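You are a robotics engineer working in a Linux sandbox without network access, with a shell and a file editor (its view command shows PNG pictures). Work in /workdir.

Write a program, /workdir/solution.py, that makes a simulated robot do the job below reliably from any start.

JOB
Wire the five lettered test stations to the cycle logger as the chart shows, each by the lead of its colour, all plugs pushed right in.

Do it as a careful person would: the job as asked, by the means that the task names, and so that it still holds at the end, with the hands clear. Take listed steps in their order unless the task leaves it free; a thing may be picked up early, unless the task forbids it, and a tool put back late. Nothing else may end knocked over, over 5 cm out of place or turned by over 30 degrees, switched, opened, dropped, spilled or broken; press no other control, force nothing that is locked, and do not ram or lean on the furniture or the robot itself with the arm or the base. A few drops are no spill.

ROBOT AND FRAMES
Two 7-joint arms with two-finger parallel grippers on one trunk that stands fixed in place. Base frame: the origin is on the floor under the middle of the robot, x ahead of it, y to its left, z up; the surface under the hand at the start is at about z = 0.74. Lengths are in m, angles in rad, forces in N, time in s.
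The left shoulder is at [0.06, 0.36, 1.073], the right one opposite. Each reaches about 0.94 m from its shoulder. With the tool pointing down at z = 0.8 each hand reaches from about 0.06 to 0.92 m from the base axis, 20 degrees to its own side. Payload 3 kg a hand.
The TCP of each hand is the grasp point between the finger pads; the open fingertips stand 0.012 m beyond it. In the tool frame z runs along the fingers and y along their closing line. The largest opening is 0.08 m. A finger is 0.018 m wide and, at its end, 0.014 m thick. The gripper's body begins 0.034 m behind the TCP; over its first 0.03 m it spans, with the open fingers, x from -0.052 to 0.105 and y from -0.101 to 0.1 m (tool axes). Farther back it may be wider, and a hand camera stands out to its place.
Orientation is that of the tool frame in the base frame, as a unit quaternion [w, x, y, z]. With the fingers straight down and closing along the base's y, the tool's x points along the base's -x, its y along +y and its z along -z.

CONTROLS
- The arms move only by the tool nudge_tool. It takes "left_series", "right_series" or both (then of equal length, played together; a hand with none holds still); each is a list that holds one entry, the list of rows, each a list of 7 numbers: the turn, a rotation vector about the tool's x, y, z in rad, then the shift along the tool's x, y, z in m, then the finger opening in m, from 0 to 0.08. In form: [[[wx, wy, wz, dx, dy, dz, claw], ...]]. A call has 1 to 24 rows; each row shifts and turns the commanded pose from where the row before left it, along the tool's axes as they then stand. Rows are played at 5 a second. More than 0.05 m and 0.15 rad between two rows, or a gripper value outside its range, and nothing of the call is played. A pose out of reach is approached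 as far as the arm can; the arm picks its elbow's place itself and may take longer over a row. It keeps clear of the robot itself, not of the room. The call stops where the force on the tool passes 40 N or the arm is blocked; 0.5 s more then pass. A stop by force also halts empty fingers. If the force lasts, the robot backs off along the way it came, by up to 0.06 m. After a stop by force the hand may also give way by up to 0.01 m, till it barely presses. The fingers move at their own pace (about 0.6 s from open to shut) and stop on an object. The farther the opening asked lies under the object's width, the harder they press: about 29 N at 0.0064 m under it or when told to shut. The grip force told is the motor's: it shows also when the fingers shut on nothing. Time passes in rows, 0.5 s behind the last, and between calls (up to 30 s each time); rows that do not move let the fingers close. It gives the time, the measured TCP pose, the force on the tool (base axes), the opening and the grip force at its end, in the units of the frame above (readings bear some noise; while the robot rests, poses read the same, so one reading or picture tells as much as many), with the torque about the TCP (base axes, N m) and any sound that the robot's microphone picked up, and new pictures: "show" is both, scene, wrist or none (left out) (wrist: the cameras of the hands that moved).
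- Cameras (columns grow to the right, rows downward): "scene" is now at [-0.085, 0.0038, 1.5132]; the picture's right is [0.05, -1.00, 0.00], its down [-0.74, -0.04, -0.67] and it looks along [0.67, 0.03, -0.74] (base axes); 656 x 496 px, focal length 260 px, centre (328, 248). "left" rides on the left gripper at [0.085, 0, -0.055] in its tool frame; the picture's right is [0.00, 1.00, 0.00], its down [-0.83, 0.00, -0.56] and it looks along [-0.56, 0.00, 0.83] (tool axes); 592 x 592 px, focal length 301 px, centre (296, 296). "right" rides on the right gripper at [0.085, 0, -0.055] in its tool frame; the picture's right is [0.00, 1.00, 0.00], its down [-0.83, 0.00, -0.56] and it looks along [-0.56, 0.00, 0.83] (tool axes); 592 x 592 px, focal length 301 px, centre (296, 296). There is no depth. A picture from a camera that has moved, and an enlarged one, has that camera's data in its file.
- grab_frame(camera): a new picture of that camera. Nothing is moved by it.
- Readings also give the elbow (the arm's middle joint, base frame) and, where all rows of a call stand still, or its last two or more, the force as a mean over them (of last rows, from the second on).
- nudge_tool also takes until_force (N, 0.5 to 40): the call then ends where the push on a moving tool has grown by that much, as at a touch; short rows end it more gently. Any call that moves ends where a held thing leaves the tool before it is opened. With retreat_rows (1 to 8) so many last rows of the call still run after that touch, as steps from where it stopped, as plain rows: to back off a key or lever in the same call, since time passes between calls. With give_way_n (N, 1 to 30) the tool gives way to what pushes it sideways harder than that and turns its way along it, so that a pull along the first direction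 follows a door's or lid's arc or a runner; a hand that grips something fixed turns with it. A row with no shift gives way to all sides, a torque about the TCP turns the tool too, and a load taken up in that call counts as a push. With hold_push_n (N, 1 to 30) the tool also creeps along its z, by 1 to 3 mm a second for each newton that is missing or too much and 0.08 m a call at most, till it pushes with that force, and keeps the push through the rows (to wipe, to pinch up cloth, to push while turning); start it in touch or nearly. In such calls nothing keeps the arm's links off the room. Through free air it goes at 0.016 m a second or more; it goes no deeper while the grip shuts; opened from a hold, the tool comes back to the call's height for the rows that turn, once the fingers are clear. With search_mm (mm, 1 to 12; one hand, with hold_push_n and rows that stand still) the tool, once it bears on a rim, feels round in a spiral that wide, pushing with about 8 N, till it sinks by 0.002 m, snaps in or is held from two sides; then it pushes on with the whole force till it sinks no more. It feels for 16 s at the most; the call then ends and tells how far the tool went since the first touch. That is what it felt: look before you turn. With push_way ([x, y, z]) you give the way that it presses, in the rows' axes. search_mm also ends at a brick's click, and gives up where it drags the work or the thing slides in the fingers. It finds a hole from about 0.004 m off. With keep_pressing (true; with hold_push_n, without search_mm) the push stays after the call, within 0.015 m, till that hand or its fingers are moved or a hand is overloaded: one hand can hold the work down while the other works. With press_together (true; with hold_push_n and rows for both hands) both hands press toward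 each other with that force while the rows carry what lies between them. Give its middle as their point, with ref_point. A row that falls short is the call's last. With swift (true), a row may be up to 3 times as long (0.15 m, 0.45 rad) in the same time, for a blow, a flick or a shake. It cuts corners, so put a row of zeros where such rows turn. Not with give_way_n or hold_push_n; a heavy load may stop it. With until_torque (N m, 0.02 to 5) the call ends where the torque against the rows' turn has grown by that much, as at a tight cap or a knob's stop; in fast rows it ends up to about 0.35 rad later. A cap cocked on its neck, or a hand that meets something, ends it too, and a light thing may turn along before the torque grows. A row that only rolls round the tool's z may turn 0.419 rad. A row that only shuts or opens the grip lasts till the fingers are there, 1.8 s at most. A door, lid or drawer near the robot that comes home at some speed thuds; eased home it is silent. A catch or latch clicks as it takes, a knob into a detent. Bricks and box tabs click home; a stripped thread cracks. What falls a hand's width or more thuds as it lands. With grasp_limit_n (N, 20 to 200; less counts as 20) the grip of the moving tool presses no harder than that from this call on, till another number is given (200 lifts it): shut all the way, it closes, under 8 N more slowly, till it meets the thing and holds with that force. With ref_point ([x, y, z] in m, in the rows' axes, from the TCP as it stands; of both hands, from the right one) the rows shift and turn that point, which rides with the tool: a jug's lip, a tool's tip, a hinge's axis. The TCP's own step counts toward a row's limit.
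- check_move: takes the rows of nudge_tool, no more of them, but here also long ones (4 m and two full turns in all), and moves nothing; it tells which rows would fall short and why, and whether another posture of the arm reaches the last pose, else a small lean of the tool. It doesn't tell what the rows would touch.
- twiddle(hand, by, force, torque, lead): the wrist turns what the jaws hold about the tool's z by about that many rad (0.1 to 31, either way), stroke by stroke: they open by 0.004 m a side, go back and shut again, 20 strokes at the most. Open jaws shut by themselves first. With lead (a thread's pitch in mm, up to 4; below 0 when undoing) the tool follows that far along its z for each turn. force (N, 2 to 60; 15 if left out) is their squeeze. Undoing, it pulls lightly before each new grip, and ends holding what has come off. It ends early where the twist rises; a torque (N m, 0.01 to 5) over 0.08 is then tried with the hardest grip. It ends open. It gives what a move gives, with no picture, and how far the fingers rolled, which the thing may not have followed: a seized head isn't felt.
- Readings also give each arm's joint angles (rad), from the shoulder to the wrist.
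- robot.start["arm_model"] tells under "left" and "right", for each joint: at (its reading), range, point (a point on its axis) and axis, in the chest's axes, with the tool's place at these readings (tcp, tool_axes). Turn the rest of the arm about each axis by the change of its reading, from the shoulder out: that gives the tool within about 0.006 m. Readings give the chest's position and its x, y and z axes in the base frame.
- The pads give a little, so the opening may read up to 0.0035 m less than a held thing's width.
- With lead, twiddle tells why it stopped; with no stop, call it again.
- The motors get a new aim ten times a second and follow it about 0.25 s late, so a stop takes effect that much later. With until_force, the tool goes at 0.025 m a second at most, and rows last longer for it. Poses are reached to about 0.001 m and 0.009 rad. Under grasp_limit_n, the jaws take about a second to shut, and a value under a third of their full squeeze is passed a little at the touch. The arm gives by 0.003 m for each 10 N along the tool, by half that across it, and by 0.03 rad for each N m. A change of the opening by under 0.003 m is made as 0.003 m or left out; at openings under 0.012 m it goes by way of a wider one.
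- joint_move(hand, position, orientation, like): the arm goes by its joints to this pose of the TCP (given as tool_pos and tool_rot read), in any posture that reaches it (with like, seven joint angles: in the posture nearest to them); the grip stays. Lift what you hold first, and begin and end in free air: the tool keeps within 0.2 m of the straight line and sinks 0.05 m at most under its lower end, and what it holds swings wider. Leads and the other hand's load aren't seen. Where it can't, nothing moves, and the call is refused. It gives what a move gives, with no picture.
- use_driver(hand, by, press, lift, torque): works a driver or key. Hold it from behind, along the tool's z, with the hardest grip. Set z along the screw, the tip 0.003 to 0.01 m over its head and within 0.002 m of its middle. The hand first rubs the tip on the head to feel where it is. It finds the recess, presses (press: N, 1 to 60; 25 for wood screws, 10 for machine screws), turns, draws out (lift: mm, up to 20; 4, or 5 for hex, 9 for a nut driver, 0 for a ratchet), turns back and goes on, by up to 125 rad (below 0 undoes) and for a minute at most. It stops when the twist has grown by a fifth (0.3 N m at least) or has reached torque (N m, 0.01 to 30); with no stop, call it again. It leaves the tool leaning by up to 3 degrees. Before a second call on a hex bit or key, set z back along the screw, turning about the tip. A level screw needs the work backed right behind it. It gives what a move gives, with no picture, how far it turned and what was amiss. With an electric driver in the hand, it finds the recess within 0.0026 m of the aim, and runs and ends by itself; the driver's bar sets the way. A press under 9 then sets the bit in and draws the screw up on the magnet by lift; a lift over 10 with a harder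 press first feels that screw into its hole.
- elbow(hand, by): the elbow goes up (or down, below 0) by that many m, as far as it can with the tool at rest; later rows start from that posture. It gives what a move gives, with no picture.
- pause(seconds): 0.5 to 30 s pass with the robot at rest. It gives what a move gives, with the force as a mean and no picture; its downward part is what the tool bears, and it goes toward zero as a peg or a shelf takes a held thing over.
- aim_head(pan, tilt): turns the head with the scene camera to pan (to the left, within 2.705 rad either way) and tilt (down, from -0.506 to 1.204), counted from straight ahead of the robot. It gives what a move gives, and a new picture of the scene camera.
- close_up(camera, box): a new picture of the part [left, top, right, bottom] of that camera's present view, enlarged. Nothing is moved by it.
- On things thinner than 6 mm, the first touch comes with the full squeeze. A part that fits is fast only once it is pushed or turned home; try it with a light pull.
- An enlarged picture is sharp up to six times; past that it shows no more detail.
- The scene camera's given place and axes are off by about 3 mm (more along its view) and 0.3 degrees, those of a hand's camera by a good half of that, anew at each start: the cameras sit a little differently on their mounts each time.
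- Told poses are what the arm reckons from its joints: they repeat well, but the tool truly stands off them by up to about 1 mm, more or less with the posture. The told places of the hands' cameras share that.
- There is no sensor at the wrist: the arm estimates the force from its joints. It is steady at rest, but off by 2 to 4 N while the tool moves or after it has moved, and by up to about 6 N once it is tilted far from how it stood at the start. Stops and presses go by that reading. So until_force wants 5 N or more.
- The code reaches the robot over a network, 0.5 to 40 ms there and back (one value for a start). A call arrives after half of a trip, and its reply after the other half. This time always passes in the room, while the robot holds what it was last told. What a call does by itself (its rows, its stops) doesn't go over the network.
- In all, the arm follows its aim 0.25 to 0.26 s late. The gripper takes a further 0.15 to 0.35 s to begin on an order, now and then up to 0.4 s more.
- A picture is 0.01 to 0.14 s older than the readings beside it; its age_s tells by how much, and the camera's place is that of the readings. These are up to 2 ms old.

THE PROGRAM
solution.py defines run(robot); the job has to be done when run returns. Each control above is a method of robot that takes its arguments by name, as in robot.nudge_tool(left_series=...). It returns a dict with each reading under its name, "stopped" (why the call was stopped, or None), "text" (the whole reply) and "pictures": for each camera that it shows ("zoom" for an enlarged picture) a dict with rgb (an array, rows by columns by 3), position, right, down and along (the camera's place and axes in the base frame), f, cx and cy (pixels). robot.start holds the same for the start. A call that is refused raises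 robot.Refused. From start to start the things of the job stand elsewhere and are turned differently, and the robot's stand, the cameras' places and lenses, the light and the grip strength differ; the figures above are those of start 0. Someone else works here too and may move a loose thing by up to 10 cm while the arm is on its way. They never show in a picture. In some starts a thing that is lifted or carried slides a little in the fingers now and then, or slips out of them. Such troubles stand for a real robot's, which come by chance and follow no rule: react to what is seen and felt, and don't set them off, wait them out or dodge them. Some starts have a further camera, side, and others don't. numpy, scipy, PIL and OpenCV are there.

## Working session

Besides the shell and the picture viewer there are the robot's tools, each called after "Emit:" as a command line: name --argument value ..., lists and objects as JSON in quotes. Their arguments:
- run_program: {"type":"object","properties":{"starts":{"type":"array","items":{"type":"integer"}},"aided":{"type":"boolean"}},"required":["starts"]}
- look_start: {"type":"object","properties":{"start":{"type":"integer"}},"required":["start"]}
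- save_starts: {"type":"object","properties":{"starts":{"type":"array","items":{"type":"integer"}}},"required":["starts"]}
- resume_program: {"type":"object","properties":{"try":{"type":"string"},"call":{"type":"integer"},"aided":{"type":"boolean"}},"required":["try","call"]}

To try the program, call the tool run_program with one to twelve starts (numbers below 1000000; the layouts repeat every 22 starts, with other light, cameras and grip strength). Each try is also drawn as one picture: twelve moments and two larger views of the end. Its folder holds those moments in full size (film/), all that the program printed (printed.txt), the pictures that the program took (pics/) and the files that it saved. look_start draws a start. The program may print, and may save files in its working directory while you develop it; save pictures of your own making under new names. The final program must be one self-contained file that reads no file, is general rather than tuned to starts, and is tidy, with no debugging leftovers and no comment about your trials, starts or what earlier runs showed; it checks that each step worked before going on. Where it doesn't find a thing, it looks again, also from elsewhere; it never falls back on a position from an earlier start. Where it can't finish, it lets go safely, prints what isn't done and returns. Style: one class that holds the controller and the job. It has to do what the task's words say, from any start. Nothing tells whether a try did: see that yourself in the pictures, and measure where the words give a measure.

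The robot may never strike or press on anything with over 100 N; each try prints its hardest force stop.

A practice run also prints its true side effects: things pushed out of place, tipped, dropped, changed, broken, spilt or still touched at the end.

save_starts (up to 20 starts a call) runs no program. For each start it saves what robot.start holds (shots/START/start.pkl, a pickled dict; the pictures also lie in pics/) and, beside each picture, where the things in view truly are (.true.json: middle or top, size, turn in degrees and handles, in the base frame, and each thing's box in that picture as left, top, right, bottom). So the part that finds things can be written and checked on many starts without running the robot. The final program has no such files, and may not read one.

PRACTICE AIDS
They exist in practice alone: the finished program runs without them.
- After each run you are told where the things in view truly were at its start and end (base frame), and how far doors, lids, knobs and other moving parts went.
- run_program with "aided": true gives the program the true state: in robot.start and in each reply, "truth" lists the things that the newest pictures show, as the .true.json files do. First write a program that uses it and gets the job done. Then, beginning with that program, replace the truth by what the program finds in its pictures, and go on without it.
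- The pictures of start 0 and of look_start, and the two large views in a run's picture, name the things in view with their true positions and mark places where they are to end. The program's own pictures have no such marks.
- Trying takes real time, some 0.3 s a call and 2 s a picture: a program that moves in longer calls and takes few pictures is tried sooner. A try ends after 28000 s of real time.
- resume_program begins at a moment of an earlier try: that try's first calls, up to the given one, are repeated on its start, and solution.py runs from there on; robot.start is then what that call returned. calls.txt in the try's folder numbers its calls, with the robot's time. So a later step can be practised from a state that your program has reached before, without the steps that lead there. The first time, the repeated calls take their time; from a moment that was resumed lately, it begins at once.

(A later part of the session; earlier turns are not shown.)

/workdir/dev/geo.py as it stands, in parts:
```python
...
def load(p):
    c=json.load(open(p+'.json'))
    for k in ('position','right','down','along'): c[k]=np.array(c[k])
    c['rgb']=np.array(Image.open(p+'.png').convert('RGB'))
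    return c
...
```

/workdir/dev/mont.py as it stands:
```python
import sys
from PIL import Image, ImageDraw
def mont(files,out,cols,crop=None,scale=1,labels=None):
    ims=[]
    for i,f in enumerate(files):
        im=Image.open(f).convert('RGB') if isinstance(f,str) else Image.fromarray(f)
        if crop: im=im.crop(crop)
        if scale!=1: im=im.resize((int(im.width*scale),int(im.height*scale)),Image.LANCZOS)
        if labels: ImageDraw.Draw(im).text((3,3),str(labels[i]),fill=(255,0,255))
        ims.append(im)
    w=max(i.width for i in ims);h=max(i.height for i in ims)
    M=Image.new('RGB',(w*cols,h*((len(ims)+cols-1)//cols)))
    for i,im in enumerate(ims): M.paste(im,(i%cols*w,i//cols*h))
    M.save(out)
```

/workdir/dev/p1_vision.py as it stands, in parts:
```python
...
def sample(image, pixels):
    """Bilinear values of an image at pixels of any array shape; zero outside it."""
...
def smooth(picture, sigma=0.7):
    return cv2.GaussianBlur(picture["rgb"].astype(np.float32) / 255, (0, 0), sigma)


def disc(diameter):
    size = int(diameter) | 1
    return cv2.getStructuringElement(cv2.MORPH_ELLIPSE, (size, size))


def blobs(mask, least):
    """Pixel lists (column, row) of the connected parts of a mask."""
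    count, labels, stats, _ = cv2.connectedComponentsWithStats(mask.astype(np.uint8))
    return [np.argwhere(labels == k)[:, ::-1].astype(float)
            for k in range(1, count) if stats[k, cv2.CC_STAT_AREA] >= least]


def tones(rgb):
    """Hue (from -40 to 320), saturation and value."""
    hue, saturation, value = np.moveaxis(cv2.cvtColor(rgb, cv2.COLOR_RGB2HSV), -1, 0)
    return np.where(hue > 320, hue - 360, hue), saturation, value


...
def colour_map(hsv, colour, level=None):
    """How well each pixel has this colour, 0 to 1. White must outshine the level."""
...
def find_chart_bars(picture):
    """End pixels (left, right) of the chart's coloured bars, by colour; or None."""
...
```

```bash
cd /workdir/dev && cat replay.py geo.py | head -60; cat p0_head.py; cat p3_job.py
```

```text
# rebuild the head-camera state of a run at its k-th survey
import re,glob,sys,time
from geo import load,json
from mont import mont
for f in 'p0_head p1_vision p2_plugs p2b_plan p3_job'.split(): exec(open(f'/workdir/dev/{f}.py').read())
Wiring.note=lambda *a:None
REL=[.225,.155,.08,.04,0,-.04,-.08,-.155,-.225,-.295]
W=dict(yellow=(0,3),red=(1,5),white=(2,7),blue=(4,8),orange=(6,9))
Y0=[.115,-.035,.015,.065,.165,.065,.065,.065,.015,.065,.115,.065]
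def pairs(run):
    out=[];prev=None
    for f in sorted(glob.glob(f'/workdir/runs/{run}/pics/*_zoom.json')):
        j=json.load(open(f));n=int(f.split('/')[-1][:3])
        if j['position'][2]>1.3:
            if prev and prev[0]==n-1: out.append((prev[1],f[:-5]));prev=None
            else: prev=(n,f[:-5])
        else: prev=None
    return out
def state(run,k):
    L=open(f'/workdir/runs/{run}/log.txt').read() if glob.glob(f'/workdir/runs/{run}/log.txt') else ''
    w=Wiring.__new__(Wiring);P=pairs(run);n=len(re.findall(r'\] survey',L))
    pics=[load(f) for f in P[3+k]]
    w.sockets=find_socket_row([load(f) for f in P[0]]);a=w.sockets[0]-w.sockets[-1];w.yaw=np.arctan2(-a[0],a[1])
    w.wanted={s:c for c in W for s in W[c]}
    w.plugged={'AB12345CDE'.index(g) for g,d in re.findall(r'result \w+ \w+ (\S+) (\w+)',L)[:k] if len(g)==1 and g in 'AB12345CDE' and d=='True'}
    w.state={f'{h}_{q}':v for h in HANDS for q,v in dict(tool_pos=HOME[h],tool_rot=[0,0,1,0],finger_gap=.024).items()}
    w.laid_aside=collections.Counter();w.failures=collections.Counter();w.plan=[]
    it=iter(pics);w.look=lambda *a:next(it)
    return w
def ends_of(w,plugs):
    E={}
    for c in COLOURS:
        pl=[w.seat(k) for k in w.plugged if w.wanted[k]==c]+[w.place(p['centre'],p['yaw']) for p in plugs.get(c,[])]
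        if len(pl)==2: E[COLOURS.index(c)]=tuple(sorted(pl,key=lambda p:-spot(p,.03).imag))
    return E
def say_ties(T): return ' '.join(f'{COLOURS[a][0]}<{COLOURS[b][0]}{o[0]}{o[1]}' for a,b,o in sorted(T))
def draw(w,leads):
    st=.0016;cells=(0.06+0.3j)-st*(np.arange(240)[:,None]+1j*np.arange(660));pts=w.on_bench(cells)
    u,v=[sample(c['rgb'],project(c,pts)) for c,_ in w.sights]
    im=np.where((u.sum(-1)>0)[...,None]&((pts[...,1:2]>w.sockets[4][1])|(v.sum(-1)==0)[...,None]),u,v).copy()
    for l in leads.values():
        for z in lead_line(l):
            q=(cells[0,0]-z)/st;cv2.circle(im,(round(q.imag),round(q.real)),1,(255,0,255),-1)
    return im
if __name__=='__main__':
    ims=[];lab=[]
    for a in sys.argv[1:]:
        run,ks=a.split(':')
        for k in map(int,ks.split(',')):
            w=state(run,k);plugs=w.survey();t0=time.time();leads,under=w.trace_leads(ends_of(w,plugs))
            ims.append(draw(w,leads));lab.append(f'{run}:{k} '+say_ties(under))
            print(lab[-1],len(leads),round(time.time()-t0,1),min([p['quality'] for p in sum(plugs.values(),[])],default=0).round(2))
    mont(ims,'/workdir/dev/m1.png',2,labels=lab)
import json,numpy as np
from PIL import Image
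def load(p):
    c=json.load(open(p+'.json'))
    for k in ('position','right','down','along'): c[k]=np.array(c[k])
    c['rgb']=np.array(Image.open(p+'.png').convert('RGB'))
    return c
"""Wire five test stations to the cycle logger as the chart on the bench shows.

The head camera finds the sockets and reads the chart and the labels. Each plug is
then located, taken from above, measured in the fingers, lined up with its socket
by the hand camera and pushed home. At the end every socket is inspected.
"""
import collections
import functools
import itertools
import math
import random

import cv2
import numpy as np
from scipy.ndimage import gaussian_filter1d, minimum_filter1d
from scipy.optimize import linear_sum_assignment
from scipy.sparse import csgraph, csr_matrix
from scipy.spatial.transform import Rotation

HANDS = ("left", "right")
SIDE = {"left": 1, "right": -1}
UP = np.array([0.0, 0.0, 1.0])
TABLE_Z = 0.74
BENCH_DEPTH = 0.26

# Plug: an octagonal body with a pin in front and a black boot behind. Its frame
# lies in the middle of the body, with x toward the pin.
PLUG_RADIUS = 0.007
HALF_BODY = 0.016
PIN_LENGTH = 0.014
BOOT_LENGTH = 0.012
BOOT_RADIUS = 0.0047
CORD_RADIUS = 0.002
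CORD_LENGTH = 0.36
# Range of hue and least saturation.
HUES = {"red": (-25, 13, 0.4), "orange": (14, 36, 0.48), "yellow": (37, 63, 0.48), "blue": (203, 245, 0.32)}
COLOURS = (*HUES, "white")

# Rig: a row of boxes whose front faces carry a socket, ringed in yellow, under each label.
SOCKET_HEIGHT = 0.042
RING_RADII = (0.0056, 0.0096)
LABEL_RISE = 0.028
BOX_HEIGHT = 0.082
BOX_DEPTH = 0.10
KNOB_SETBACK = 0.020
KNOB_HEIGHT = 0.135

# Gripper: outline of one shut pad against its finger, in the tool frame.
PAD_OUTLINE = ((0.009, -0.01313, 0.00958), (0.009, -0.00833, 0.00969),
               (0.009, -0.00828, -0.00571), (0.009, -0.00696, -0.00575))
TILT = np.radians(18)
JAW_OPEN = 0.024
CARRY_Z = TABLE_Z + 0.125
CLEAR_Z = TABLE_Z + 0.19
SNAG_FORCE = 11
MOST_MOVES = 40
HOME = {"left": np.array([0.50, 0.46, 1.05]), "right": np.array([0.50, -0.46, 1.05])}
HEAD_POSES = ((0.0, 0.72), (0.15, 0.6), (-0.15, 0.8), (0.0, 0.5))
SHOULDER = {"left": np.array([0.06, 0.36, 1.07]), "right": np.array([0.06, -0.36, 1.07])}



# ---------------------------------------------------------------- hand shape

def finger_boxes(gap):
    """Boxes (low, high) round the fingers, in the tool frame."""
    half = gap / 2
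    one = [((-0.0095, half, -0.007), (0.0095, half + 0.015, 0.012)),
           ((-0.012, half + 0.006, -0.036), (0.012, half + 0.028, -0.007))]
    return one + [((a[0], -b[1], a[2]), (b[0], -a[1], b[2])) for a, b in one]


BODY_BOXES = [((-0.018, -0.101, -0.06), (0.018, 0.101, -0.036)),
              ((-0.03, -0.101, -0.125), (0.03, 0.101, -0.06)),
              ((-0.051, -0.021, -0.09), (-0.029, 0.021, -0.043)),
              ((0.074, -0.016, -0.087), (0.109, 0.016, -0.046)),
              ((-0.044, -0.044, -0.22), (0.044, 0.044, -0.10))]


def box_points(boxes):
    """Points that fill the boxes about a centimetre apart."""
    return np.concatenate([np.stack(np.meshgrid(*(np.linspace(a, b, 2 + int((b - a) / 0.012))
                                                  for a, b in zip(low, high))), -1).reshape(-1, 3)
                           for low, high in boxes])


BODY_POINTS = box_points(BODY_BOXES)


def bench_level(axes):
    """Height of the TCP at which the fingertips, so turned, touch the bench."""
    return TABLE_Z - 0.012 * axes[2, 2] + 0.009 * abs(axes[2, 0])


def tool_yaw(axes):
    return np.arctan2(-axes[1, 0], -axes[0, 0])


def nearest_hand(point):
    return min(HANDS, key=lambda hand: np.linalg.norm(point - SHOULDER[hand]))


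def in_reach(hand, tcp, axes):
    """Whether an arm gets to this pose in its usual posture."""
    x, y, _ = tcp - 0.2 * axes[:, 2] - SHOULDER[hand]
    return np.hypot(x, y) < 0.78 and -2.2 < SIDE[hand] * (tool_yaw(axes) - np.arctan2(y, x)) < 1.8


# A way to take hold of a lead. behind is how far behind the middle of the plug the fingers are,
# yaw the way in which the lead runs toward the plug once they have shut on it.
Grasp = collections.namedtuple("Grasp", "cost tcp axes opening behind yaw")


# ---------------------------------------------------------------- the robot and its job

class Wiring:
    """Drives the two arms and does the wiring job."""

    def __init__(self, robot):
        self.robot = robot
        self.state = robot.start
        self.aim = {hand: self.pose(hand) for hand in HANDS}
        self.opening = dict.fromkeys(HANDS, 0.0)
        self.views = dict(robot.start["pictures"])
        self.mount = {}
        for hand in HANDS:
            tcp, axes = self.pose(hand)
            self.mount[hand] = ((self.views[hand]["position"] - tcp) @ axes, camera_axes(self.views[hand]) @ axes)
        self.lens_offset = {camera: np.zeros(3) for camera in (*HANDS, "scene")}
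        self.home_posture = {}
        self.sockets = None     # the ten sockets from left to right
        self.yaw = 0.0          # the way in which plugs go in
        self.wanted = {}        # socket number -> lead colour
        self.rings = {}         # socket number -> its middle as measured when it got its plug
        self.plugged = set()
        self.sights = []        # the head camera's newest pictures of the bench, with their colour maps
        self.leads = {}         # the leads as last seen, by the numbers of their colours
        self.ties = frozenset()
        self.plan = []
        self.trail = []         # the poses by which the held plug has come
        self.misses = []        # the grasps that failed
        self.laid_aside = collections.Counter()     # by colour
        self.snags = collections.Counter()          # by colour
        self.failures = collections.Counter()       # by hand and colour

    # ------------------------------------------------------------ motion

    def pose(self, hand):
        w, x, y, z = self.state[f"{hand}_tool_rot"]
        return np.array(self.state[f"{hand}_tool_pos"]), Rotation.from_quat([x, y, z, w]).as_matrix()

    def force(self, hand):
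        return np.array(self.state[f"{hand}_wrist_force"])

    def gap(self, hand):
        return self.state[f"{hand}_finger_gap"]

    def play(self, hand, rows, **options):
        """Play rows of (turn, shift) with the present opening; True if nothing stopped them."""
        rows = [[*map(float, row), self.opening[hand]] for row in rows]
        self.state = self.robot.nudge_tool(**{f"{hand}_series": [rows]}, **options)
        if self.state["stopped"]:
            self.aim[hand] = self.pose(hand)
        return not self.state["stopped"]

    def move(self, hand, position, axes=None, step=0.035, settle=0, **options):
        """Go straight to a pose; True if nothing stopped the hand."""
        start, start_axes = self.aim[hand]
        axes = start_axes if axes is None else axes
        shift, spin = position - start, Rotation.from_matrix(start_axes.T @ axes).as_rotvec()
        count = int(max(np.linalg.norm(shift) / step, np.linalg.norm(spin) / 0.12)) + 1
        frames = start_axes @ Rotation.from_rotvec(np.outer(np.arange(count) / count, spin)).as_matrix()
        rows = [[*spin / count, *shift @ frame / count] for frame in frames] + [np.zeros(6)] * settle
        self.aim[hand] = (np.array(position), axes)
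        return all(self.play(hand, rows[k:k + 24], **options) for k in range(0, len(rows), 24))

    def shift(self, hand, by, **options):
        return self.move(hand, self.aim[hand][0] + by, **options)

    def glide(self, hand, position, axes=None, force=SNAG_FORCE):
        """Go slowly to a pose and stop if anything holds the hand back; True if it got there."""
        return self.move(hand, position, axes, step=0.02, until_force=force)

    def fly(self, hand, position, axes):
        """Take the empty hand to a pose in free air, turning it by way of straight ahead."""
        start, start_axes = self.aim[hand]
        if abs(tool_yaw(axes) - tool_yaw(start_axes)) > 2.5:
            self.move(hand, (start + position) / 2, tool_frame(0, 0), step=0.045)
        self.move(hand, position, axes, step=0.045, settle=1)
        self.note("fly", np.array(self.pose(hand)[0]) - position, hand)
        self.aim[hand] = self.pose(hand)

    def above(self, hand, z):
        return np.array([*self.aim[hand][0][:2], z])

    def lower(self, hand, z):
        """Feel down to a height just over the bench; True if the hand got there."""
        if self.move(hand, self.above(hand, z + 0.006), step=0.01, until_force=8):
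            self.move(hand, self.above(hand, z), step=0.0006, until_force=6)
        return self.pose(hand)[0][2] < z + 0.003

    def grip(self, hand, opening):
        self.opening[hand] = opening
        self.play(hand, [np.zeros(6)])

    def let_go(self, hand):
        """Open the fingers and take the hand up out of the leads, round a cord that catches it."""
        self.grip(hand, max(JAW_OPEN, self.gap(hand)))
        for left in (0.0, 0.04, -0.08, 0.04):
            if self.aim[hand][0][2] > CARRY_Z - 0.002 or self.glide(hand, self.above(hand, CARRY_Z)):
                break
            self.glide(hand, self.above(hand, max(self.aim[hand][0][2] - 0.025, TABLE_Z + 0.04)))
            self.glide(hand, self.aim[hand][0] + turn(self.yaw) @ [-0.03, left, 0])
        self.move(hand, self.above(hand, max(CLEAR_Z, self.aim[hand][0][2])))

    def go_home(self, hand):
        """Take a raised, empty hand aside, out of the head camera's view of the bench."""
        for _ in range(3):
            if np.linalg.norm(self.pose(hand)[0] - HOME[hand]) > 0.003:
                self.fly(hand, HOME[hand], tool_frame(0, 0))
        posture = self.state[f"{hand}_joint angles"]
        usual = self.home_posture.setdefault(hand, posture)
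        if np.abs(np.subtract(posture, usual)).max() > 0.5:
            self.note("posture", posture, usual)
            try:
                self.state = self.robot.joint_move(hand=hand, position=HOME[hand].tolist(),
                                                   orientation=[0.0, 0.0, 1.0, 0.0], like=list(usual))
            except self.robot.Refused:
                return
            self.aim[hand] = self.pose(hand)

    # ------------------------------------------------------------ cameras

    def view(self, camera):
        """Where a camera stands now and what lens it has, without a new picture."""
        if camera == "scene":
            return self.views[camera]
        (tcp, axes), (place, turned) = self.pose(camera), self.mount[camera]
        right, down, along = turned @ axes.T
        return {**self.views[camera], "position": tcp + axes @ place, "right": right, "down": down, "along": along}

    def look(self, camera, points):
        """A new picture, enlarged round the points, with the camera's true place.
        That of a hand camera also gives the tool's pose."""
        view = self.view(camera)
        size = np.array(view["rgb"].shape[1::-1])
        pixels = np.clip(project(view, points), 0, size)
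        half = size / 2 * np.clip((np.ptp(pixels, axis=0) / size).max(), 1 / 6, 1)
        middle = np.clip((pixels.min(0) + pixels.max(0)) / 2, half, size - half)
        box = [int(v) for v in (*middle - half, *middle + half)]
        picture = dict(self.robot.close_up(camera=camera, box=box)["pictures"]["zoom"])
        for key in ("position", "right", "down", "along"):
            picture[key] = np.array(picture[key], float)
        axes = np.eye(3)
        if camera != "scene":
            place, turned = self.mount[camera]
            axes = Rotation.from_matrix(camera_axes(picture).T @ turned).as_matrix()
            picture["tool"] = (picture["position"] - axes @ place, axes)
        picture["position"] += axes @ self.lens_offset[camera]
        return picture

    def look_down(self, hand, point, back=0.06, width=0.1):
        """A picture of the bench round a point, from above and so far back."""
        axes = tool_frame(self.yaw, -0.12)
< truncated lines 325-690 >
...aw)
        lift = 0.06 + 0.45 * abs(self.flat(tcp).imag - self.flat(start).imag)
        lift = min(lift, 0.08 if any(COLOURS[tie.lower] == colour for tie in self.ties) else CARRY_Z - TABLE_Z)
        for z in (max(TABLE_Z + lift, tcp[2] + 0.025), CARRY_Z, CLEAR_Z):
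            top = [(np.array([*point[:2], z]), frame) for point, frame in (route[-1], (via, axes), (tcp, axes))]
            if all(self.passable(hand, *leg) for leg in itertools.pairwise(top)):
                break
        self.trail = route[:1]
        for pose in (*route[1:], *top, (tcp, axes)):
            if not self.glide(hand, *pose, force=SNAG_FORCE + 4 * min(self.snags[colour], 3)):
                self.snags[colour] += self.holds_plug(hand)
                return False
            self.trail.append(pose)
        return self.holds_plug(hand)

    def put_back(self, hand):
        """Take a plug that is still in the fingers back the way it came."""
        while self.trail and self.holds_plug(hand) and self.glide(hand, *self.trail.pop()):
            pass
        if self.holds_plug(hand):
            self.lower(hand, bench_level(self.aim[hand][1]) + 0.002)

    # ------------------------------------------------------------ plugging in

    def tool_for(self, held, tip):
        """Tool pose that puts the held plug's tip at this point, in line with the sockets."""
        centre, frame = held
        pitch = np.arctan2(frame[2, 0], -frame[0, 0])
        axes = tool_frame(self.yaw, np.clip(pitch, TILT - 0.04, TILT + 0.2))
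        return tip - axes @ (centre + frame[:, 0] * (HALF_BODY + PIN_LENGTH)), axes

    def tip(self, hand, held):
        (tcp, axes), (centre, frame) = self.pose(hand), held
        return tcp + axes @ (centre + frame[:, 0] * (HALF_BODY + PIN_LENGTH))

    def line_up(self, hand, held, socket):
        """Before the socket, measure the held plug and the ring. Gives both, or None."""
        ring = self.sockets[socket].copy()
        for _ in range(4):
            self.move(hand, *self.tool_for(held, ring - 0.024 * heading(self.yaw) - 0.003 * UP), step=0.01, settle=2)
            tcp, axes = self.pose(hand)
            corners = box_corners((-0.028, -0.014, -0.012), (0.016, 0.014, 0.014))
            picture = self.look(hand, [*tcp + (held[0] + corners @ held[1].T) @ axes.T, ring + 0.018 * UP])
            tcp, axes = picture["tool"]
            centre, frame, plug_seen = fit_held_plug(picture, self.wanted[socket], tcp + axes @ held[0], axes @ held[1])
            mask = np.zeros(picture["rgb"].shape[:2], np.float32)
            paint(mask, picture, centre + 1.05 * np.concatenate([EDGE_STARTS, EDGE_ENDS]) @ frame.T)
            for box in finger_boxes(self.gap(hand)):
                paint(mask, picture, tcp + box_corners(*box) @ axes.T)
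            found, ring_seen = fit_ring(picture, ring, self.yaw, (0.004, 0.004, 0.003), mask)
            self.note("line", picture, mask, centre, frame, plug_seen, found, ring_seen)
            if plug_seen > 0.7:
                held = ((centre - tcp) @ axes, axes.T @ frame)
            if ring_seen > 0.6:
                ring = found
            target = self.tool_for(held, ring - 0.024 * heading(self.yaw) - 0.003 * UP)[0]
            if plug_seen > 0.7 and ring_seen > 0.6 and np.linalg.norm(target - tcp) < 0.004:
                self.shift_rig(0.3 * (ring - self.sockets[socket]))
                return held, ring
        return None

    def insert(self, hand, held, ring):
        """Find the hole and push the plug home. True if it snapped in and went all the way."""
        ahead = heading(self.yaw)
        self.aim[hand] = self.pose(hand)
        self.move(hand, *self.tool_for(held, ring - 0.004 * ahead), step=0.005, settle=2)
        rest = self.force(hand)
        self.note("before", (self.tip(hand, held) - ring) * 1000)
        self.shift(hand, 0.011 * ahead, step=0.001, settle=1, until_force=9)
        self.note("touch", (self.tip(hand, held) - ring) * 1000, self.force(hand) - rest)
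        snapped = "snap" in self.state["text"]
        if (self.tip(hand, held) - ring) @ ahead < 0.003:
            self.play(hand, [np.zeros(6)] * 4, hold_push_n=8, search_mm=4,
                      push_way=list(map(float, ahead @ self.pose(hand)[1])))
            self.aim[hand] = self.pose(hand)
            self.note("search", (self.tip(hand, held) - ring) * 1000, self.force(hand) - rest)
            snapped |= "snap" in self.state["text"]
            if (self.tip(hand, held) - ring) @ ahead < 0.003:
                return False
        return self.press(hand, held, ring, rest, snapped)

    def press(self, hand, held, ring, rest, snapped):
        """Push a plug that is in its hole until it stops. True if it has snapped in."""
        ahead = heading(self.yaw)
        for _ in range(14):
            before = self.pose(hand)[0]
            self.shift(hand, 0.002 * ahead, settle=2)
            snapped |= "snap" in self.state["text"]
            push, advance = (rest - self.force(hand)) @ ahead, (self.pose(hand)[0] - before) @ ahead
            depth = (self.tip(hand, held) - ring) @ ahead
            self.note("push", round(depth * 1000, 1), round(push, 1), snapped)
            if push > 31 or depth > PIN_LENGTH + 0.005 or (snapped and push > 15 and advance < 0.0006):
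                break
        self.move(hand, self.pose(hand)[0])
        return snapped

    def plug_in(self, hand, held, socket):
        """Bring the plug that is held before its socket into it; True if it went home."""
        for _ in range(3):
            lined = self.holds_plug(hand) and self.line_up(hand, held, socket)
            if not lined:
                break
            held, ring = lined
            if self.insert(hand, held, ring):
                self.rings[socket] = ring
                self.plugged.add(socket)
                return True
            self.shift(hand, -(0.024 - self.depth(self.tip(hand, held))) * heading(self.yaw), step=0.003)
        return False

    # ------------------------------------------------------------ inspection

    def stick_out(self, sight, socket):
        """How far the plug in a socket stands out from its seat, or None if there is none.
        It is told by where the coloured top of the body gives way to the boot."""
        (picture, maps), (ahead, left, _) = sight, turn(self.yaw).T
        outs = np.arange(-0.012, 0.024, 0.0005)
        top = grid(self.rings[socket] - 2 * HALF_BODY * ahead + PLUG_RADIUS * UP, -ahead, left,
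                   outs, np.linspace(-0.0045, 0.0045, 7))
        profile = sample(maps[self.wanted[socket]], project(picture, top)).mean(1)
        fall = np.convolve(profile, np.repeat([-1, 0, 1], [14, 1, 14]) / 14, "valid")
        self.note("seat", sight, socket, outs[14 + fall.argmax()], fall.max())
        return outs[14 + fall.argmax()] if fall.max() > 0.35 else None

    def push_home(self, hand, socket, out):
        """Take a plug that seems to stand so far out of its socket and push it in again.
        Gives how far it went in, or None if the fingers found no plug there."""
        ring, axes, gain = self.rings[socket], tool_frame(self.yaw, TILT), None
        centre = ring - (HALF_BODY + out) * heading(self.yaw)
        tcp = centre - 0.005 * heading(self.yaw) + (bench_level(axes) + 0.001 - TABLE_Z - PLUG_RADIUS) * UP
        self.opening[hand] = JAW_OPEN
        self.fly(hand, np.array([*tcp[:2], CLEAR_Z]), axes)
        if self.glide(hand, tcp, axes):
            self.grip(hand, 0.0)
            if self.holds_plug(hand):
                self.press(hand, ((centre - tcp) @ axes, axes.T @ turn(self.yaw)), ring, self.force(hand), False)
                gain = (self.pose(hand)[0] - tcp) @ heading(self.yaw)
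        self.note("again", socket, gain)
        self.let_go(hand)
        return gain

    def inspect(self):
        """Look at every plug in the rig from above. One that stands out is pushed home again, and a
        socket whose plug has gone counts as open. True if all were as they had been left."""
        before, pushed = set(self.plugged), False
        for group in np.array_split(np.arange(10), 4):
            middle, doubtful = self.sockets[group].mean(0), [int(k) for k in group if k in self.rings]
            hand = nearest_hand(middle)
            self.plugged.update(doubtful)
            for back in (0.03, 0.06):
                if doubtful:
                    sight = self.sight(self.look_down(hand, middle, back, 0.11), 0)
                    outs = {socket: self.stick_out(sight, socket) for socket in doubtful}
                    doubtful = [socket for socket, out in outs.items() if out is None or out > 0.0025]
            for socket in doubtful:
                gain = outs[socket] and self.push_home(hand, socket, outs[socket])
                if gain is None:
                    self.plugged.remove(socket)
                else:
                    pushed |= gain > 0.003
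            self.go_home(hand)
        return self.plugged == before and not pushed

    # ------------------------------------------------------------ the job

    def next_move(self, plugs):
        """The plug to take next and the place for it, which is None if it has to be towed clear of the rig."""
        lying = {self.place(plug["centre"], plug["yaw"]): plug for found in plugs.values() for plug in found}
        ends = {}
        for number, colour in enumerate(COLOURS):
            places = [self.seat(k) for k in self.plugged if self.wanted[k] == colour]
            places += [place for place, plug in lying.items() if plug["colour"] == colour]
            if len(places) == 2:
                ends[number] = tuple(sorted(places, key=lambda place: -spot(place, 2 * HALF_BODY).imag))
        self.leads, self.ties = self.trace_leads(ends)
        self.note("survey", list(lying.values()))
        for plug in lying.values():
            if not any(self.plug_grasp(hand, plug, []) for hand in HANDS):
                return plug, None
        if not any(place in lying for pair in ends.values() for place in pair):
            # Only plugs are left whose mates are not to be seen. Plugging one in draws its mate out.
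            options = [(math.dist(place[:2], self.seat(k)[:2]), place, self.seat(k))
                       for place, plug in lying.items() for k in self.open_sockets(plug["colour"])]
            _, place, seat = min(options, default=(0, None, None))
            return lying.get(place), seat
        seats = [[self.seat(k) for k in sorted(self.wanted) if self.wanted[k] == colour] for colour in COLOURS]
        reluctance = [0.25 * self.laid_aside[colour] ** 2 for colour in COLOURS]
        leads = tuple(self.leads.get(number) for number in range(len(COLOURS)))
        earlier = [(number, end, goal) for k, (number, end, goal) in enumerate(self.plan)
                   if number in ends and not is_seat(ends[number][end]) and (k or is_seat(goal))]
        self.plan = plan_moves(leads, self.ties, seats, reluctance, earlier)
        self.note("plan", 0, self.plan)
        number, end, goal = self.plan[0]
        return lying[ends[number][end]], goal

    def choose_hand(self, plug, goal):
        """The hand that takes a plug most easily and reaches its goal."""
        point = self.on_bench(spot(goal)) if goal else plug["centre"]

        def cost(hand):
            grasp = self.plug_grasp(hand, plug, [])
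            way = max(np.linalg.norm(end - SHOULDER[hand]) for end in (point, plug["centre"]))
            return ((grasp.cost if grasp else 2) + 8 * way + 0.5 * self.failures[hand, plug["colour"]]
                    + 10 * (not in_reach(hand, point, tool_frame(self.yaw, TILT))))

        return min(HANDS, key=cost)

    def work_on(self, hand, plug, goal):
        """Take one plug to its goal, or else draw it to where it can be taken; True if that worked."""
        colour = plug["colour"]
        plug, sight = self.sight_plug(hand, plug)
        if plug is None:
            return False
        if goal is None or goal[0] == TOWED_X:
            uppers = [self.leads[tie.upper] for tie in self.ties if COLOURS[tie.lower] == colour]
            return self.tow(hand, plug, sight, uppers)
        grasp = self.plug_grasp(hand, plug, [sight])
        if not grasp or grasp.cost > 3:
            self.note("blocked", grasp and grasp.cost)
            return self.tow(hand, plug, sight)
        self.note("grasp", sight, plug, grasp)
        if not self.take(hand, grasp):
            return False
        tcp, axes = self.pose(hand)
        held = ((plug["centre"] - tcp) @ axes * [1, 0, 1], axes.T @ turn(tool_yaw(axes)))
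        if is_seat(goal):
            socket = next(k for k in self.wanted if self.seat(k) == goal)
            done = (self.carry(hand, plug, sight, *self.tool_for(held, self.rig_point(socket, -0.03)))
                    and self.plug_in(hand, held, socket))
        else:
            self.laid_aside[colour] += 1
            axes = turn(self.yaw + goal[2] - tool_yaw(axes)) @ axes
            tcp = np.array([*(self.on_bench(spot(goal)) - axes @ held[0])[:2], TABLE_Z + 0.035])
            done = self.carry(hand, plug, sight, tcp, axes) and self.lower(hand, bench_level(axes) + 0.002)
        if not done:
            self.put_back(hand)
        return done

    def wire_up(self):
        """Move one plug after another, looking afresh each time, until an inspection finds nothing to do."""
        for _ in range(MOST_MOVES):
            plug, goal = self.next_move(self.survey()) if len(self.plugged) < len(self.wanted) else (None, None)
            if plug is None:
                if self.inspect():
                    return
                continue
            hand, snags = self.choose_hand(plug, goal), self.snags.total()
            done = self.work_on(hand, plug, goal)
            self.note("result", hand, plug["colour"], goal, done)
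            self.failures[hand, plug["colour"]] += not done
            self.let_go(hand)
            self.go_home(hand)
            if self.snags.total() > snags:
                self.inspect()
        self.inspect()

    def do_job(self):
        try:
            for hand in HANDS:
                self.go_home(hand)
                self.calibrate(hand)
            if self.read_job():
                self.refine_rig()
                self.note("job", self.wanted, self.sockets[4], self.yaw, self.lens_offset)
                self.wire_up()
        except self.robot.Refused as refusal:
            print(f"The robot refused a call: {refusal}")
            for hand in HANDS:
                self.aim[hand] = self.pose(hand)
                self.put_back(hand)
                self.let_go(hand)
        if not self.wanted:
            print("Not done: nothing is wired, as the sockets and the chart could not be read.")
        for socket in sorted(self.wanted.keys() - self.plugged):
            print(f"Not done: the {self.wanted[socket]} lead is not in socket {socket + 1} from the left.")


def run(robot):
    Wiring(robot).do_job()
```

```bash
cd /workdir/dev && cat > t_c16.py <<'E'
from replay import *
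import sys
for n in ('018','025','032','039'):
    picture=load(f'../runs/018_start16/pics/{n}_zoom')
    bars=find_chart_bars(picture); print(n,bars and {k:v.round().tolist() for k,v in bars.items()})
    if bars is None: continue
    rgb = smooth(picture, 0.5)
    ends = np.array(list(bars.values()))
    length = np.linalg.norm(ends[:, 1] - ends[:, 0], axis=1).mean()
    yellow = cv2.morphologyEx((colour_map(tones(rgb), "yellow") > 0.4).astype(np.uint8), cv2.MORPH_CLOSE, disc(0.05 * length))
    dark = (rgb[..., 0] < 0.55 * np.median(rgb[yellow > 0, 0])) if yellow.any() else yellow
    letters = [(p.min(0) + p.max(0)) / 2 for p in blobs(dark, (0.04 * length) ** 2)
               if sample(yellow.astype(np.float32), p).mean() > 0.6 and np.ptp(p, axis=0).max() < 0.2 * length]
    print(letters)
    if n=='018':
        h=tones(rgb); print([ (round(float(a[135,145]),2)) for a in h],[ (round(float(a[370,300]),2)) for a in h])
        cv2.imwrite('m1.png',np.hstack([yellow*255,dark.astype(np.uint8)*255]))
E
python t_c16.py
```

```text
018 {'red': [[191.0, 196.0], [474.0, 197.0]], 'orange': [[193.0, 315.0], [473.0, 316.0]], 'blue': [[193.0, 276.0], [473.0, 277.0]]}
[array([163.5, 146. ]), array([164., 186.]), array([165. , 226.5]), array([166.5, 265.5]), array([168. , 305.5]), array([305. , 298.5]), array([342. , 298.5]), array([361.5, 299. ])]
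[46.32, 0.88, 0.96] [39.05, 0.23, 0.82]
025 {'red': [[196.0, 185.0], [477.0, 206.0]], 'orange': [[186.0, 300.0], [467.0, 324.0]], 'blue': [[190.0, 261.0], [470.0, 285.0]]}
[array([172.5, 134.5]), array([170.5, 172.5]), array([167.5, 211. ]), array([165. , 249.5]), array([162., 288.]), array([335.5, 296. ]), array([355. , 297.5]), array([373.5, 299. ])]
032 {'red': [[180.0, 201.0], [476.0, 179.0]], 'orange': [[197.0, 327.0], [488.0, 303.0]], 'blue': [[192.0, 285.0], [484.0, 262.0]]}
[array([145.5, 149.5]), array([149.5, 192.5]), array([156.5, 234.5]), array([162. , 277.5]), array([391. , 293.5]), array([351.5, 296.5]), array([371.5, 295. ]), array([313.5, 300. ]), array([169.5, 318. ])]
039 {'red': [[197.0, 197.0], [473.0, 198.0]], 'orange': [[195.0, 312.0], [473.0, 313.0]], 'blue': [[196.0, 274.0], [472.0, 274.0]]}
[array([171., 149.]), array([171., 187.]), array([170.5, 225.5]), array([170.5, 264. ]), array([170.5, 302.5]), array([362. , 296.5])]
```

```bash
cd /workdir/dev && sed -n '195,400p' p3_job.py
```

```text
        if camera != "scene":
            place, turned = self.mount[camera]
            axes = Rotation.from_matrix(camera_axes(picture).T @ turned).as_matrix()
            picture["tool"] = (picture["position"] - axes @ place, axes)
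        picture["position"] += axes @ self.lens_offset[camera]
        return picture

    def look_down(self, hand, point, back=0.06, width=0.1):
        """A picture of the bench round a point, from above and so far back."""
        axes = tool_frame(self.yaw, -0.12)
        eye = np.array([*point[:2], TABLE_Z + 0.26]) - back * heading(self.yaw)
        tcp = eye - axes @ self.mount[hand][0]
        for _ in range(10):
            tcp -= 0.015 * heading(self.yaw) * (not in_reach(hand, tcp, axes))
        self.fly(hand, tcp, axes)
        return self.look(hand, point + box_corners((-0.14, -width, 0), (0.06, width, 0)))

    def aim_head(self, pan, tilt):
        self.state = self.robot.aim_head(pan=pan, tilt=tilt)
        self.views["scene"] = self.state["pictures"]["scene"]

    def calibrate(self, hand):
        """Find where the hand's camera truly sits, by the shut pads."""
        self.grip(hand, 0.0)
        for attempt in range(3):
            self.move(hand, HOME[hand], tool_frame(0.4 * attempt, 0), settle=2)
            tcp, axes = self.pose(hand)
            picture = self.look(hand, tcp + box_corners((0.009, -0.019, -0.012), (0.009, 0.019, 0.016)) @ axes.T)
            offset, quality = fit_camera_offset(picture, *picture["tool"])
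            if quality > 0.3:
                self.lens_offset[hand] = offset
                break
        self.opening[hand] = JAW_OPEN
        self.move(hand, HOME[hand], tool_frame(0, 0))

    # ------------------------------------------------------------ the rig and the chart

    def rig_point(self, socket, ahead=0.0, left=0.0, up=0.0):
        return self.sockets[socket] + turn(self.yaw) @ [ahead, left, up]

    def depth(self, point):
        """How far a point lies in front of the rig."""
        return (self.sockets.mean(0) - point) @ heading(self.yaw)

    def flat(self, point):
        """A point as seen from above in the rig's axes, as a complex number."""
        return complex(*((point - self.sockets[0]) @ turn(self.yaw))[:2])

    def on_bench(self, flat):
        """The points of the bench, at the height of a cord, for points in the rig's axes."""
        local = np.stack([np.real(flat), np.imag(flat), np.full(np.shape(flat), CORD_RADIUS - SOCKET_HEIGHT)], -1)
        return self.sockets[0] + local @ turn(self.yaw).T

    def seat(self, socket):
        return -HALF_BODY, round(self.flat(self.sockets[socket]).imag, 3), 0.0

    def place(self, centre, yaw):
        return self.flat(centre).real, self.flat(centre).imag, float(wrap(yaw - self.yaw))

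    def rig_boxes(self):
        """Boxes (low, high) round the rig and then round each of its plugs, in the rig's axes."""
        row = self.sockets @ turn(self.yaw)
        face, left, right = row[:, 0].mean(), row[0, 1] + 0.034, row[-1, 1] - 0.034
        boxes = [((face, right, TABLE_Z), (face + BOX_DEPTH, left, TABLE_Z + BOX_HEIGHT)),
                 ((face + KNOB_SETBACK, right, TABLE_Z), (face + BOX_DEPTH, left, TABLE_Z + KNOB_HEIGHT))]
        reach = np.array([2 * HALF_BODY + BOOT_LENGTH, PLUG_RADIUS, PLUG_RADIUS])
        return np.array(boxes + [(row[k] - reach, row[k] + reach * [0, 1, 1]) for k in self.plugged])

    def clearance(self, tcp, axes, gap):
        """How far the hand stays from the rig and its plugs on its way down to this pose."""
        points = (tcp + np.concatenate([BODY_POINTS, box_points(finger_boxes(gap))]) @ axes.T) @ turn(self.yaw)
        low, high = self.rig_boxes().transpose(1, 0, 2)[:, :, None]
        return np.maximum(low * [1, 1, 0] - points, points - high).max(-1).min()

    def find_rig(self):
        """Find the sockets. Gives the sign over each and whether it is a station's, or None."""
        halves = [self.look("scene", box_corners((0.65, inner, TABLE_Z), (0.9, outer, TABLE_Z)))
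                  for inner, outer in ((0.0, 0.57), (0.1, -0.47))]
        self.sockets = find_socket_row(halves)
        if self.sockets is None:
            return None
        across = self.sockets[0] - self.sockets[-1]
        self.yaw = np.arctan2(-across[0], across[1])
        labels = []
        for half in np.split(self.sockets, 2):
            picture = self.look("scene", np.concatenate([half + [0, 0.03, 0.05], half - [0, 0.03, 0.02]]))
            labels += [read_label(picture, socket, self.yaw) for socket in half]
        return labels

    def find_chart(self):
        """The chart's rows, or None."""
        for reach in (0.4, 0.8):
            wide = self.look("scene", box_corners((1.0, -reach, TABLE_Z), (1.0, reach, TABLE_Z + 0.3))
                             + [0, self.sockets[:, 1].mean(), 0])
            bars = find_chart_bars(wide)
            if bars:
                ends = np.concatenate(list(bars.values()))
                margin = np.ptp(ends[:, 0]) * np.array([0.35, 0.4])
                rays = sight_lines(wide, [ends.min(0) - margin, ends.max(0) + margin])
                return read_chart(self.look("scene", wide["position"] + rays))
        return None

    def read_job(self):
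        """Read from the chart and the labels which lead each socket takes."""
        for pan, tilt in HEAD_POSES:
            self.aim_head(pan, tilt)
            labels = self.find_rig()
            rows = labels and self.find_chart()
            if not rows:
                continue
            wanted = {}
            for on_station, column in ((True, 0), (False, 2)):
                numbers = [k for k, (_, is_station) in enumerate(labels) if is_station == on_station]
                pairs = pair_signs([labels[k][0] for k in numbers], [row[column] for row in rows])
                if pairs is not None:
                    wanted.update({k: rows[row][1] for k, row in zip(numbers, pairs)})
            if len(wanted) == 10:
                self.wanted = wanted
                return True
        return False

    def refine_rig(self):
        """Measure both ends of the row of sockets with the hand cameras and set the row right by them."""
        pairs = []
        for middle in self.sockets[[1, 8]]:
            hand = nearest_hand(middle)
            picture = self.look_down(hand, middle, 0.13)
            for _, point in find_rings(picture):
                socket = self.sockets[np.linalg.norm(self.sockets - point, axis=1).argmin()]
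                if np.linalg.norm(socket - point) < 0.02:
                    ring, seen = fit_ring(picture, point, self.yaw, (0.002, 0.002, 0.0003))
                    self.note("ring", hand, socket, ring - socket, seen)
                    pairs += [(socket[1], *(ring - socket)[:2])] * (seen > 0.6)
            self.go_home(hand)
        if pairs:
            along, errors = np.array(pairs)[:, 0], np.array(pairs)[:, 1:]
            trend = np.polyfit(along, errors, int(np.ptp(along) > 0.25))
            self.shift_rig(np.column_stack([np.polyval(trend, self.sockets[:, 1:2]), np.zeros(10)]))

    def shift_rig(self, corrections):
        """Correct the sockets' places, and that of the head camera, from which they came."""
        self.sockets += corrections
        self.lens_offset["scene"] += np.atleast_2d(corrections).mean(0)
        across = self.sockets[0] - self.sockets[-1]
        self.yaw = np.arctan2(-across[0], across[1])

    # ------------------------------------------------------------ finding plugs

    def sight(self, picture, boxes=None):
        """The picture with its colour maps, blank where the rig or a hand stands before the bench."""
        mask = np.zeros(picture["rgb"].shape[:2], np.float32)
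        for low, high in self.rig_boxes()[:boxes]:
            paint(mask, picture, box_corners(low - 0.002, high) @ turn(self.yaw).T)
        for hand in HANDS:
            tcp, axes = self.pose(hand)
            own = np.linalg.norm(picture["position"] - tcp) < 0.15
            for box in finger_boxes(self.gap(hand)) + BODY_BOXES[:1 if own else None]:
                paint(mask, picture, tcp + box_corners(*box) @ axes.T)
        return picture, lead_maps(picture, mask)

    def open_sockets(self, colour):
        return [k for k in sorted(self.wanted) if self.wanted[k] == colour and k not in self.plugged]

    def survey(self):
        """The loose plugs on the bench, by colour. A hand camera looks for those that the head's doesn't find."""
        middle = self.sockets.mean(0)
        self.sights = [self.sight(self.look("scene", box_corners((middle[0] - 0.27, middle[1] - 0.04 * side, TABLE_Z),
                                                                 (middle[0] + 0.08, 0.66 * side, TABLE_Z))))
                       for side in (1, -1)]
        wanted = {colour: len(self.open_sockets(colour)) for colour in COLOURS if self.open_sockets(colour)}
        seen = [plug for sight in self.sights for plug in find_plugs(*sight, wanted)]

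        def sort_out():
            return {colour: [plug for plug in distinct(seen) if plug["colour"] == colour][:count]
                    for colour, count in wanted.items()}

        for colour in wanted:
            near = np.mean([self.sockets[k] for k in self.wanted if self.wanted[k] == colour], 0)
            points = [middle + turn(self.yaw) @ [-0.08, left, -SOCKET_HEIGHT] for left in np.linspace(-0.48, 0.48, 5)]
            for point in sorted(points, key=lambda point: np.linalg.norm(point - near)):
                if len(sort_out()[colour]) < wanted[colour]:
                    hand = nearest_hand(point)
                    self.note("sweep", colour, point)
                    seen += find_plugs(*self.sight(self.look_down(hand, point, width=0.17)), wanted)
                    self.go_home(hand)
        return sort_out()

    def trace_leads(self, ends):
        """Follow the cords between their plugs' places in the head camera's pictures.
        Gives the leads and the ties between them, both by the colours' numbers."""
        corner, pitch = 0.1 + 0.42j, 0.002
        cells = corner - pitch * (np.arange(250)[:, None] + 1j * np.arange(640))
        eye = self.sights[0][0]["position"]
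        foot, socket_share = self.flat(eye), SOCKET_HEIGHT / (eye[2] - TABLE_Z)

        def match(colour, points):
            points = self.on_bench(points)
            return np.max([sample(maps[colour], project(picture, points)) for picture, maps in self.sights], 0)

        def cell(point):
            index = (corner - point) / pitch
            return tuple(np.clip(np.round([index.real, index.imag]), 0, np.array(cells.shape) - 1).astype(int))

        views = {colour: cv2.GaussianBlur(match(colour, cells), (0, 0), 0.7) for colour in COLOURS}
        unseen = 0.008 + 0.02 * np.max(list(views.values()), 0) + 0.1 * (cells.real < -BENCH_DEPTH)
        leads, lines, shown = {}, {}, {}
```

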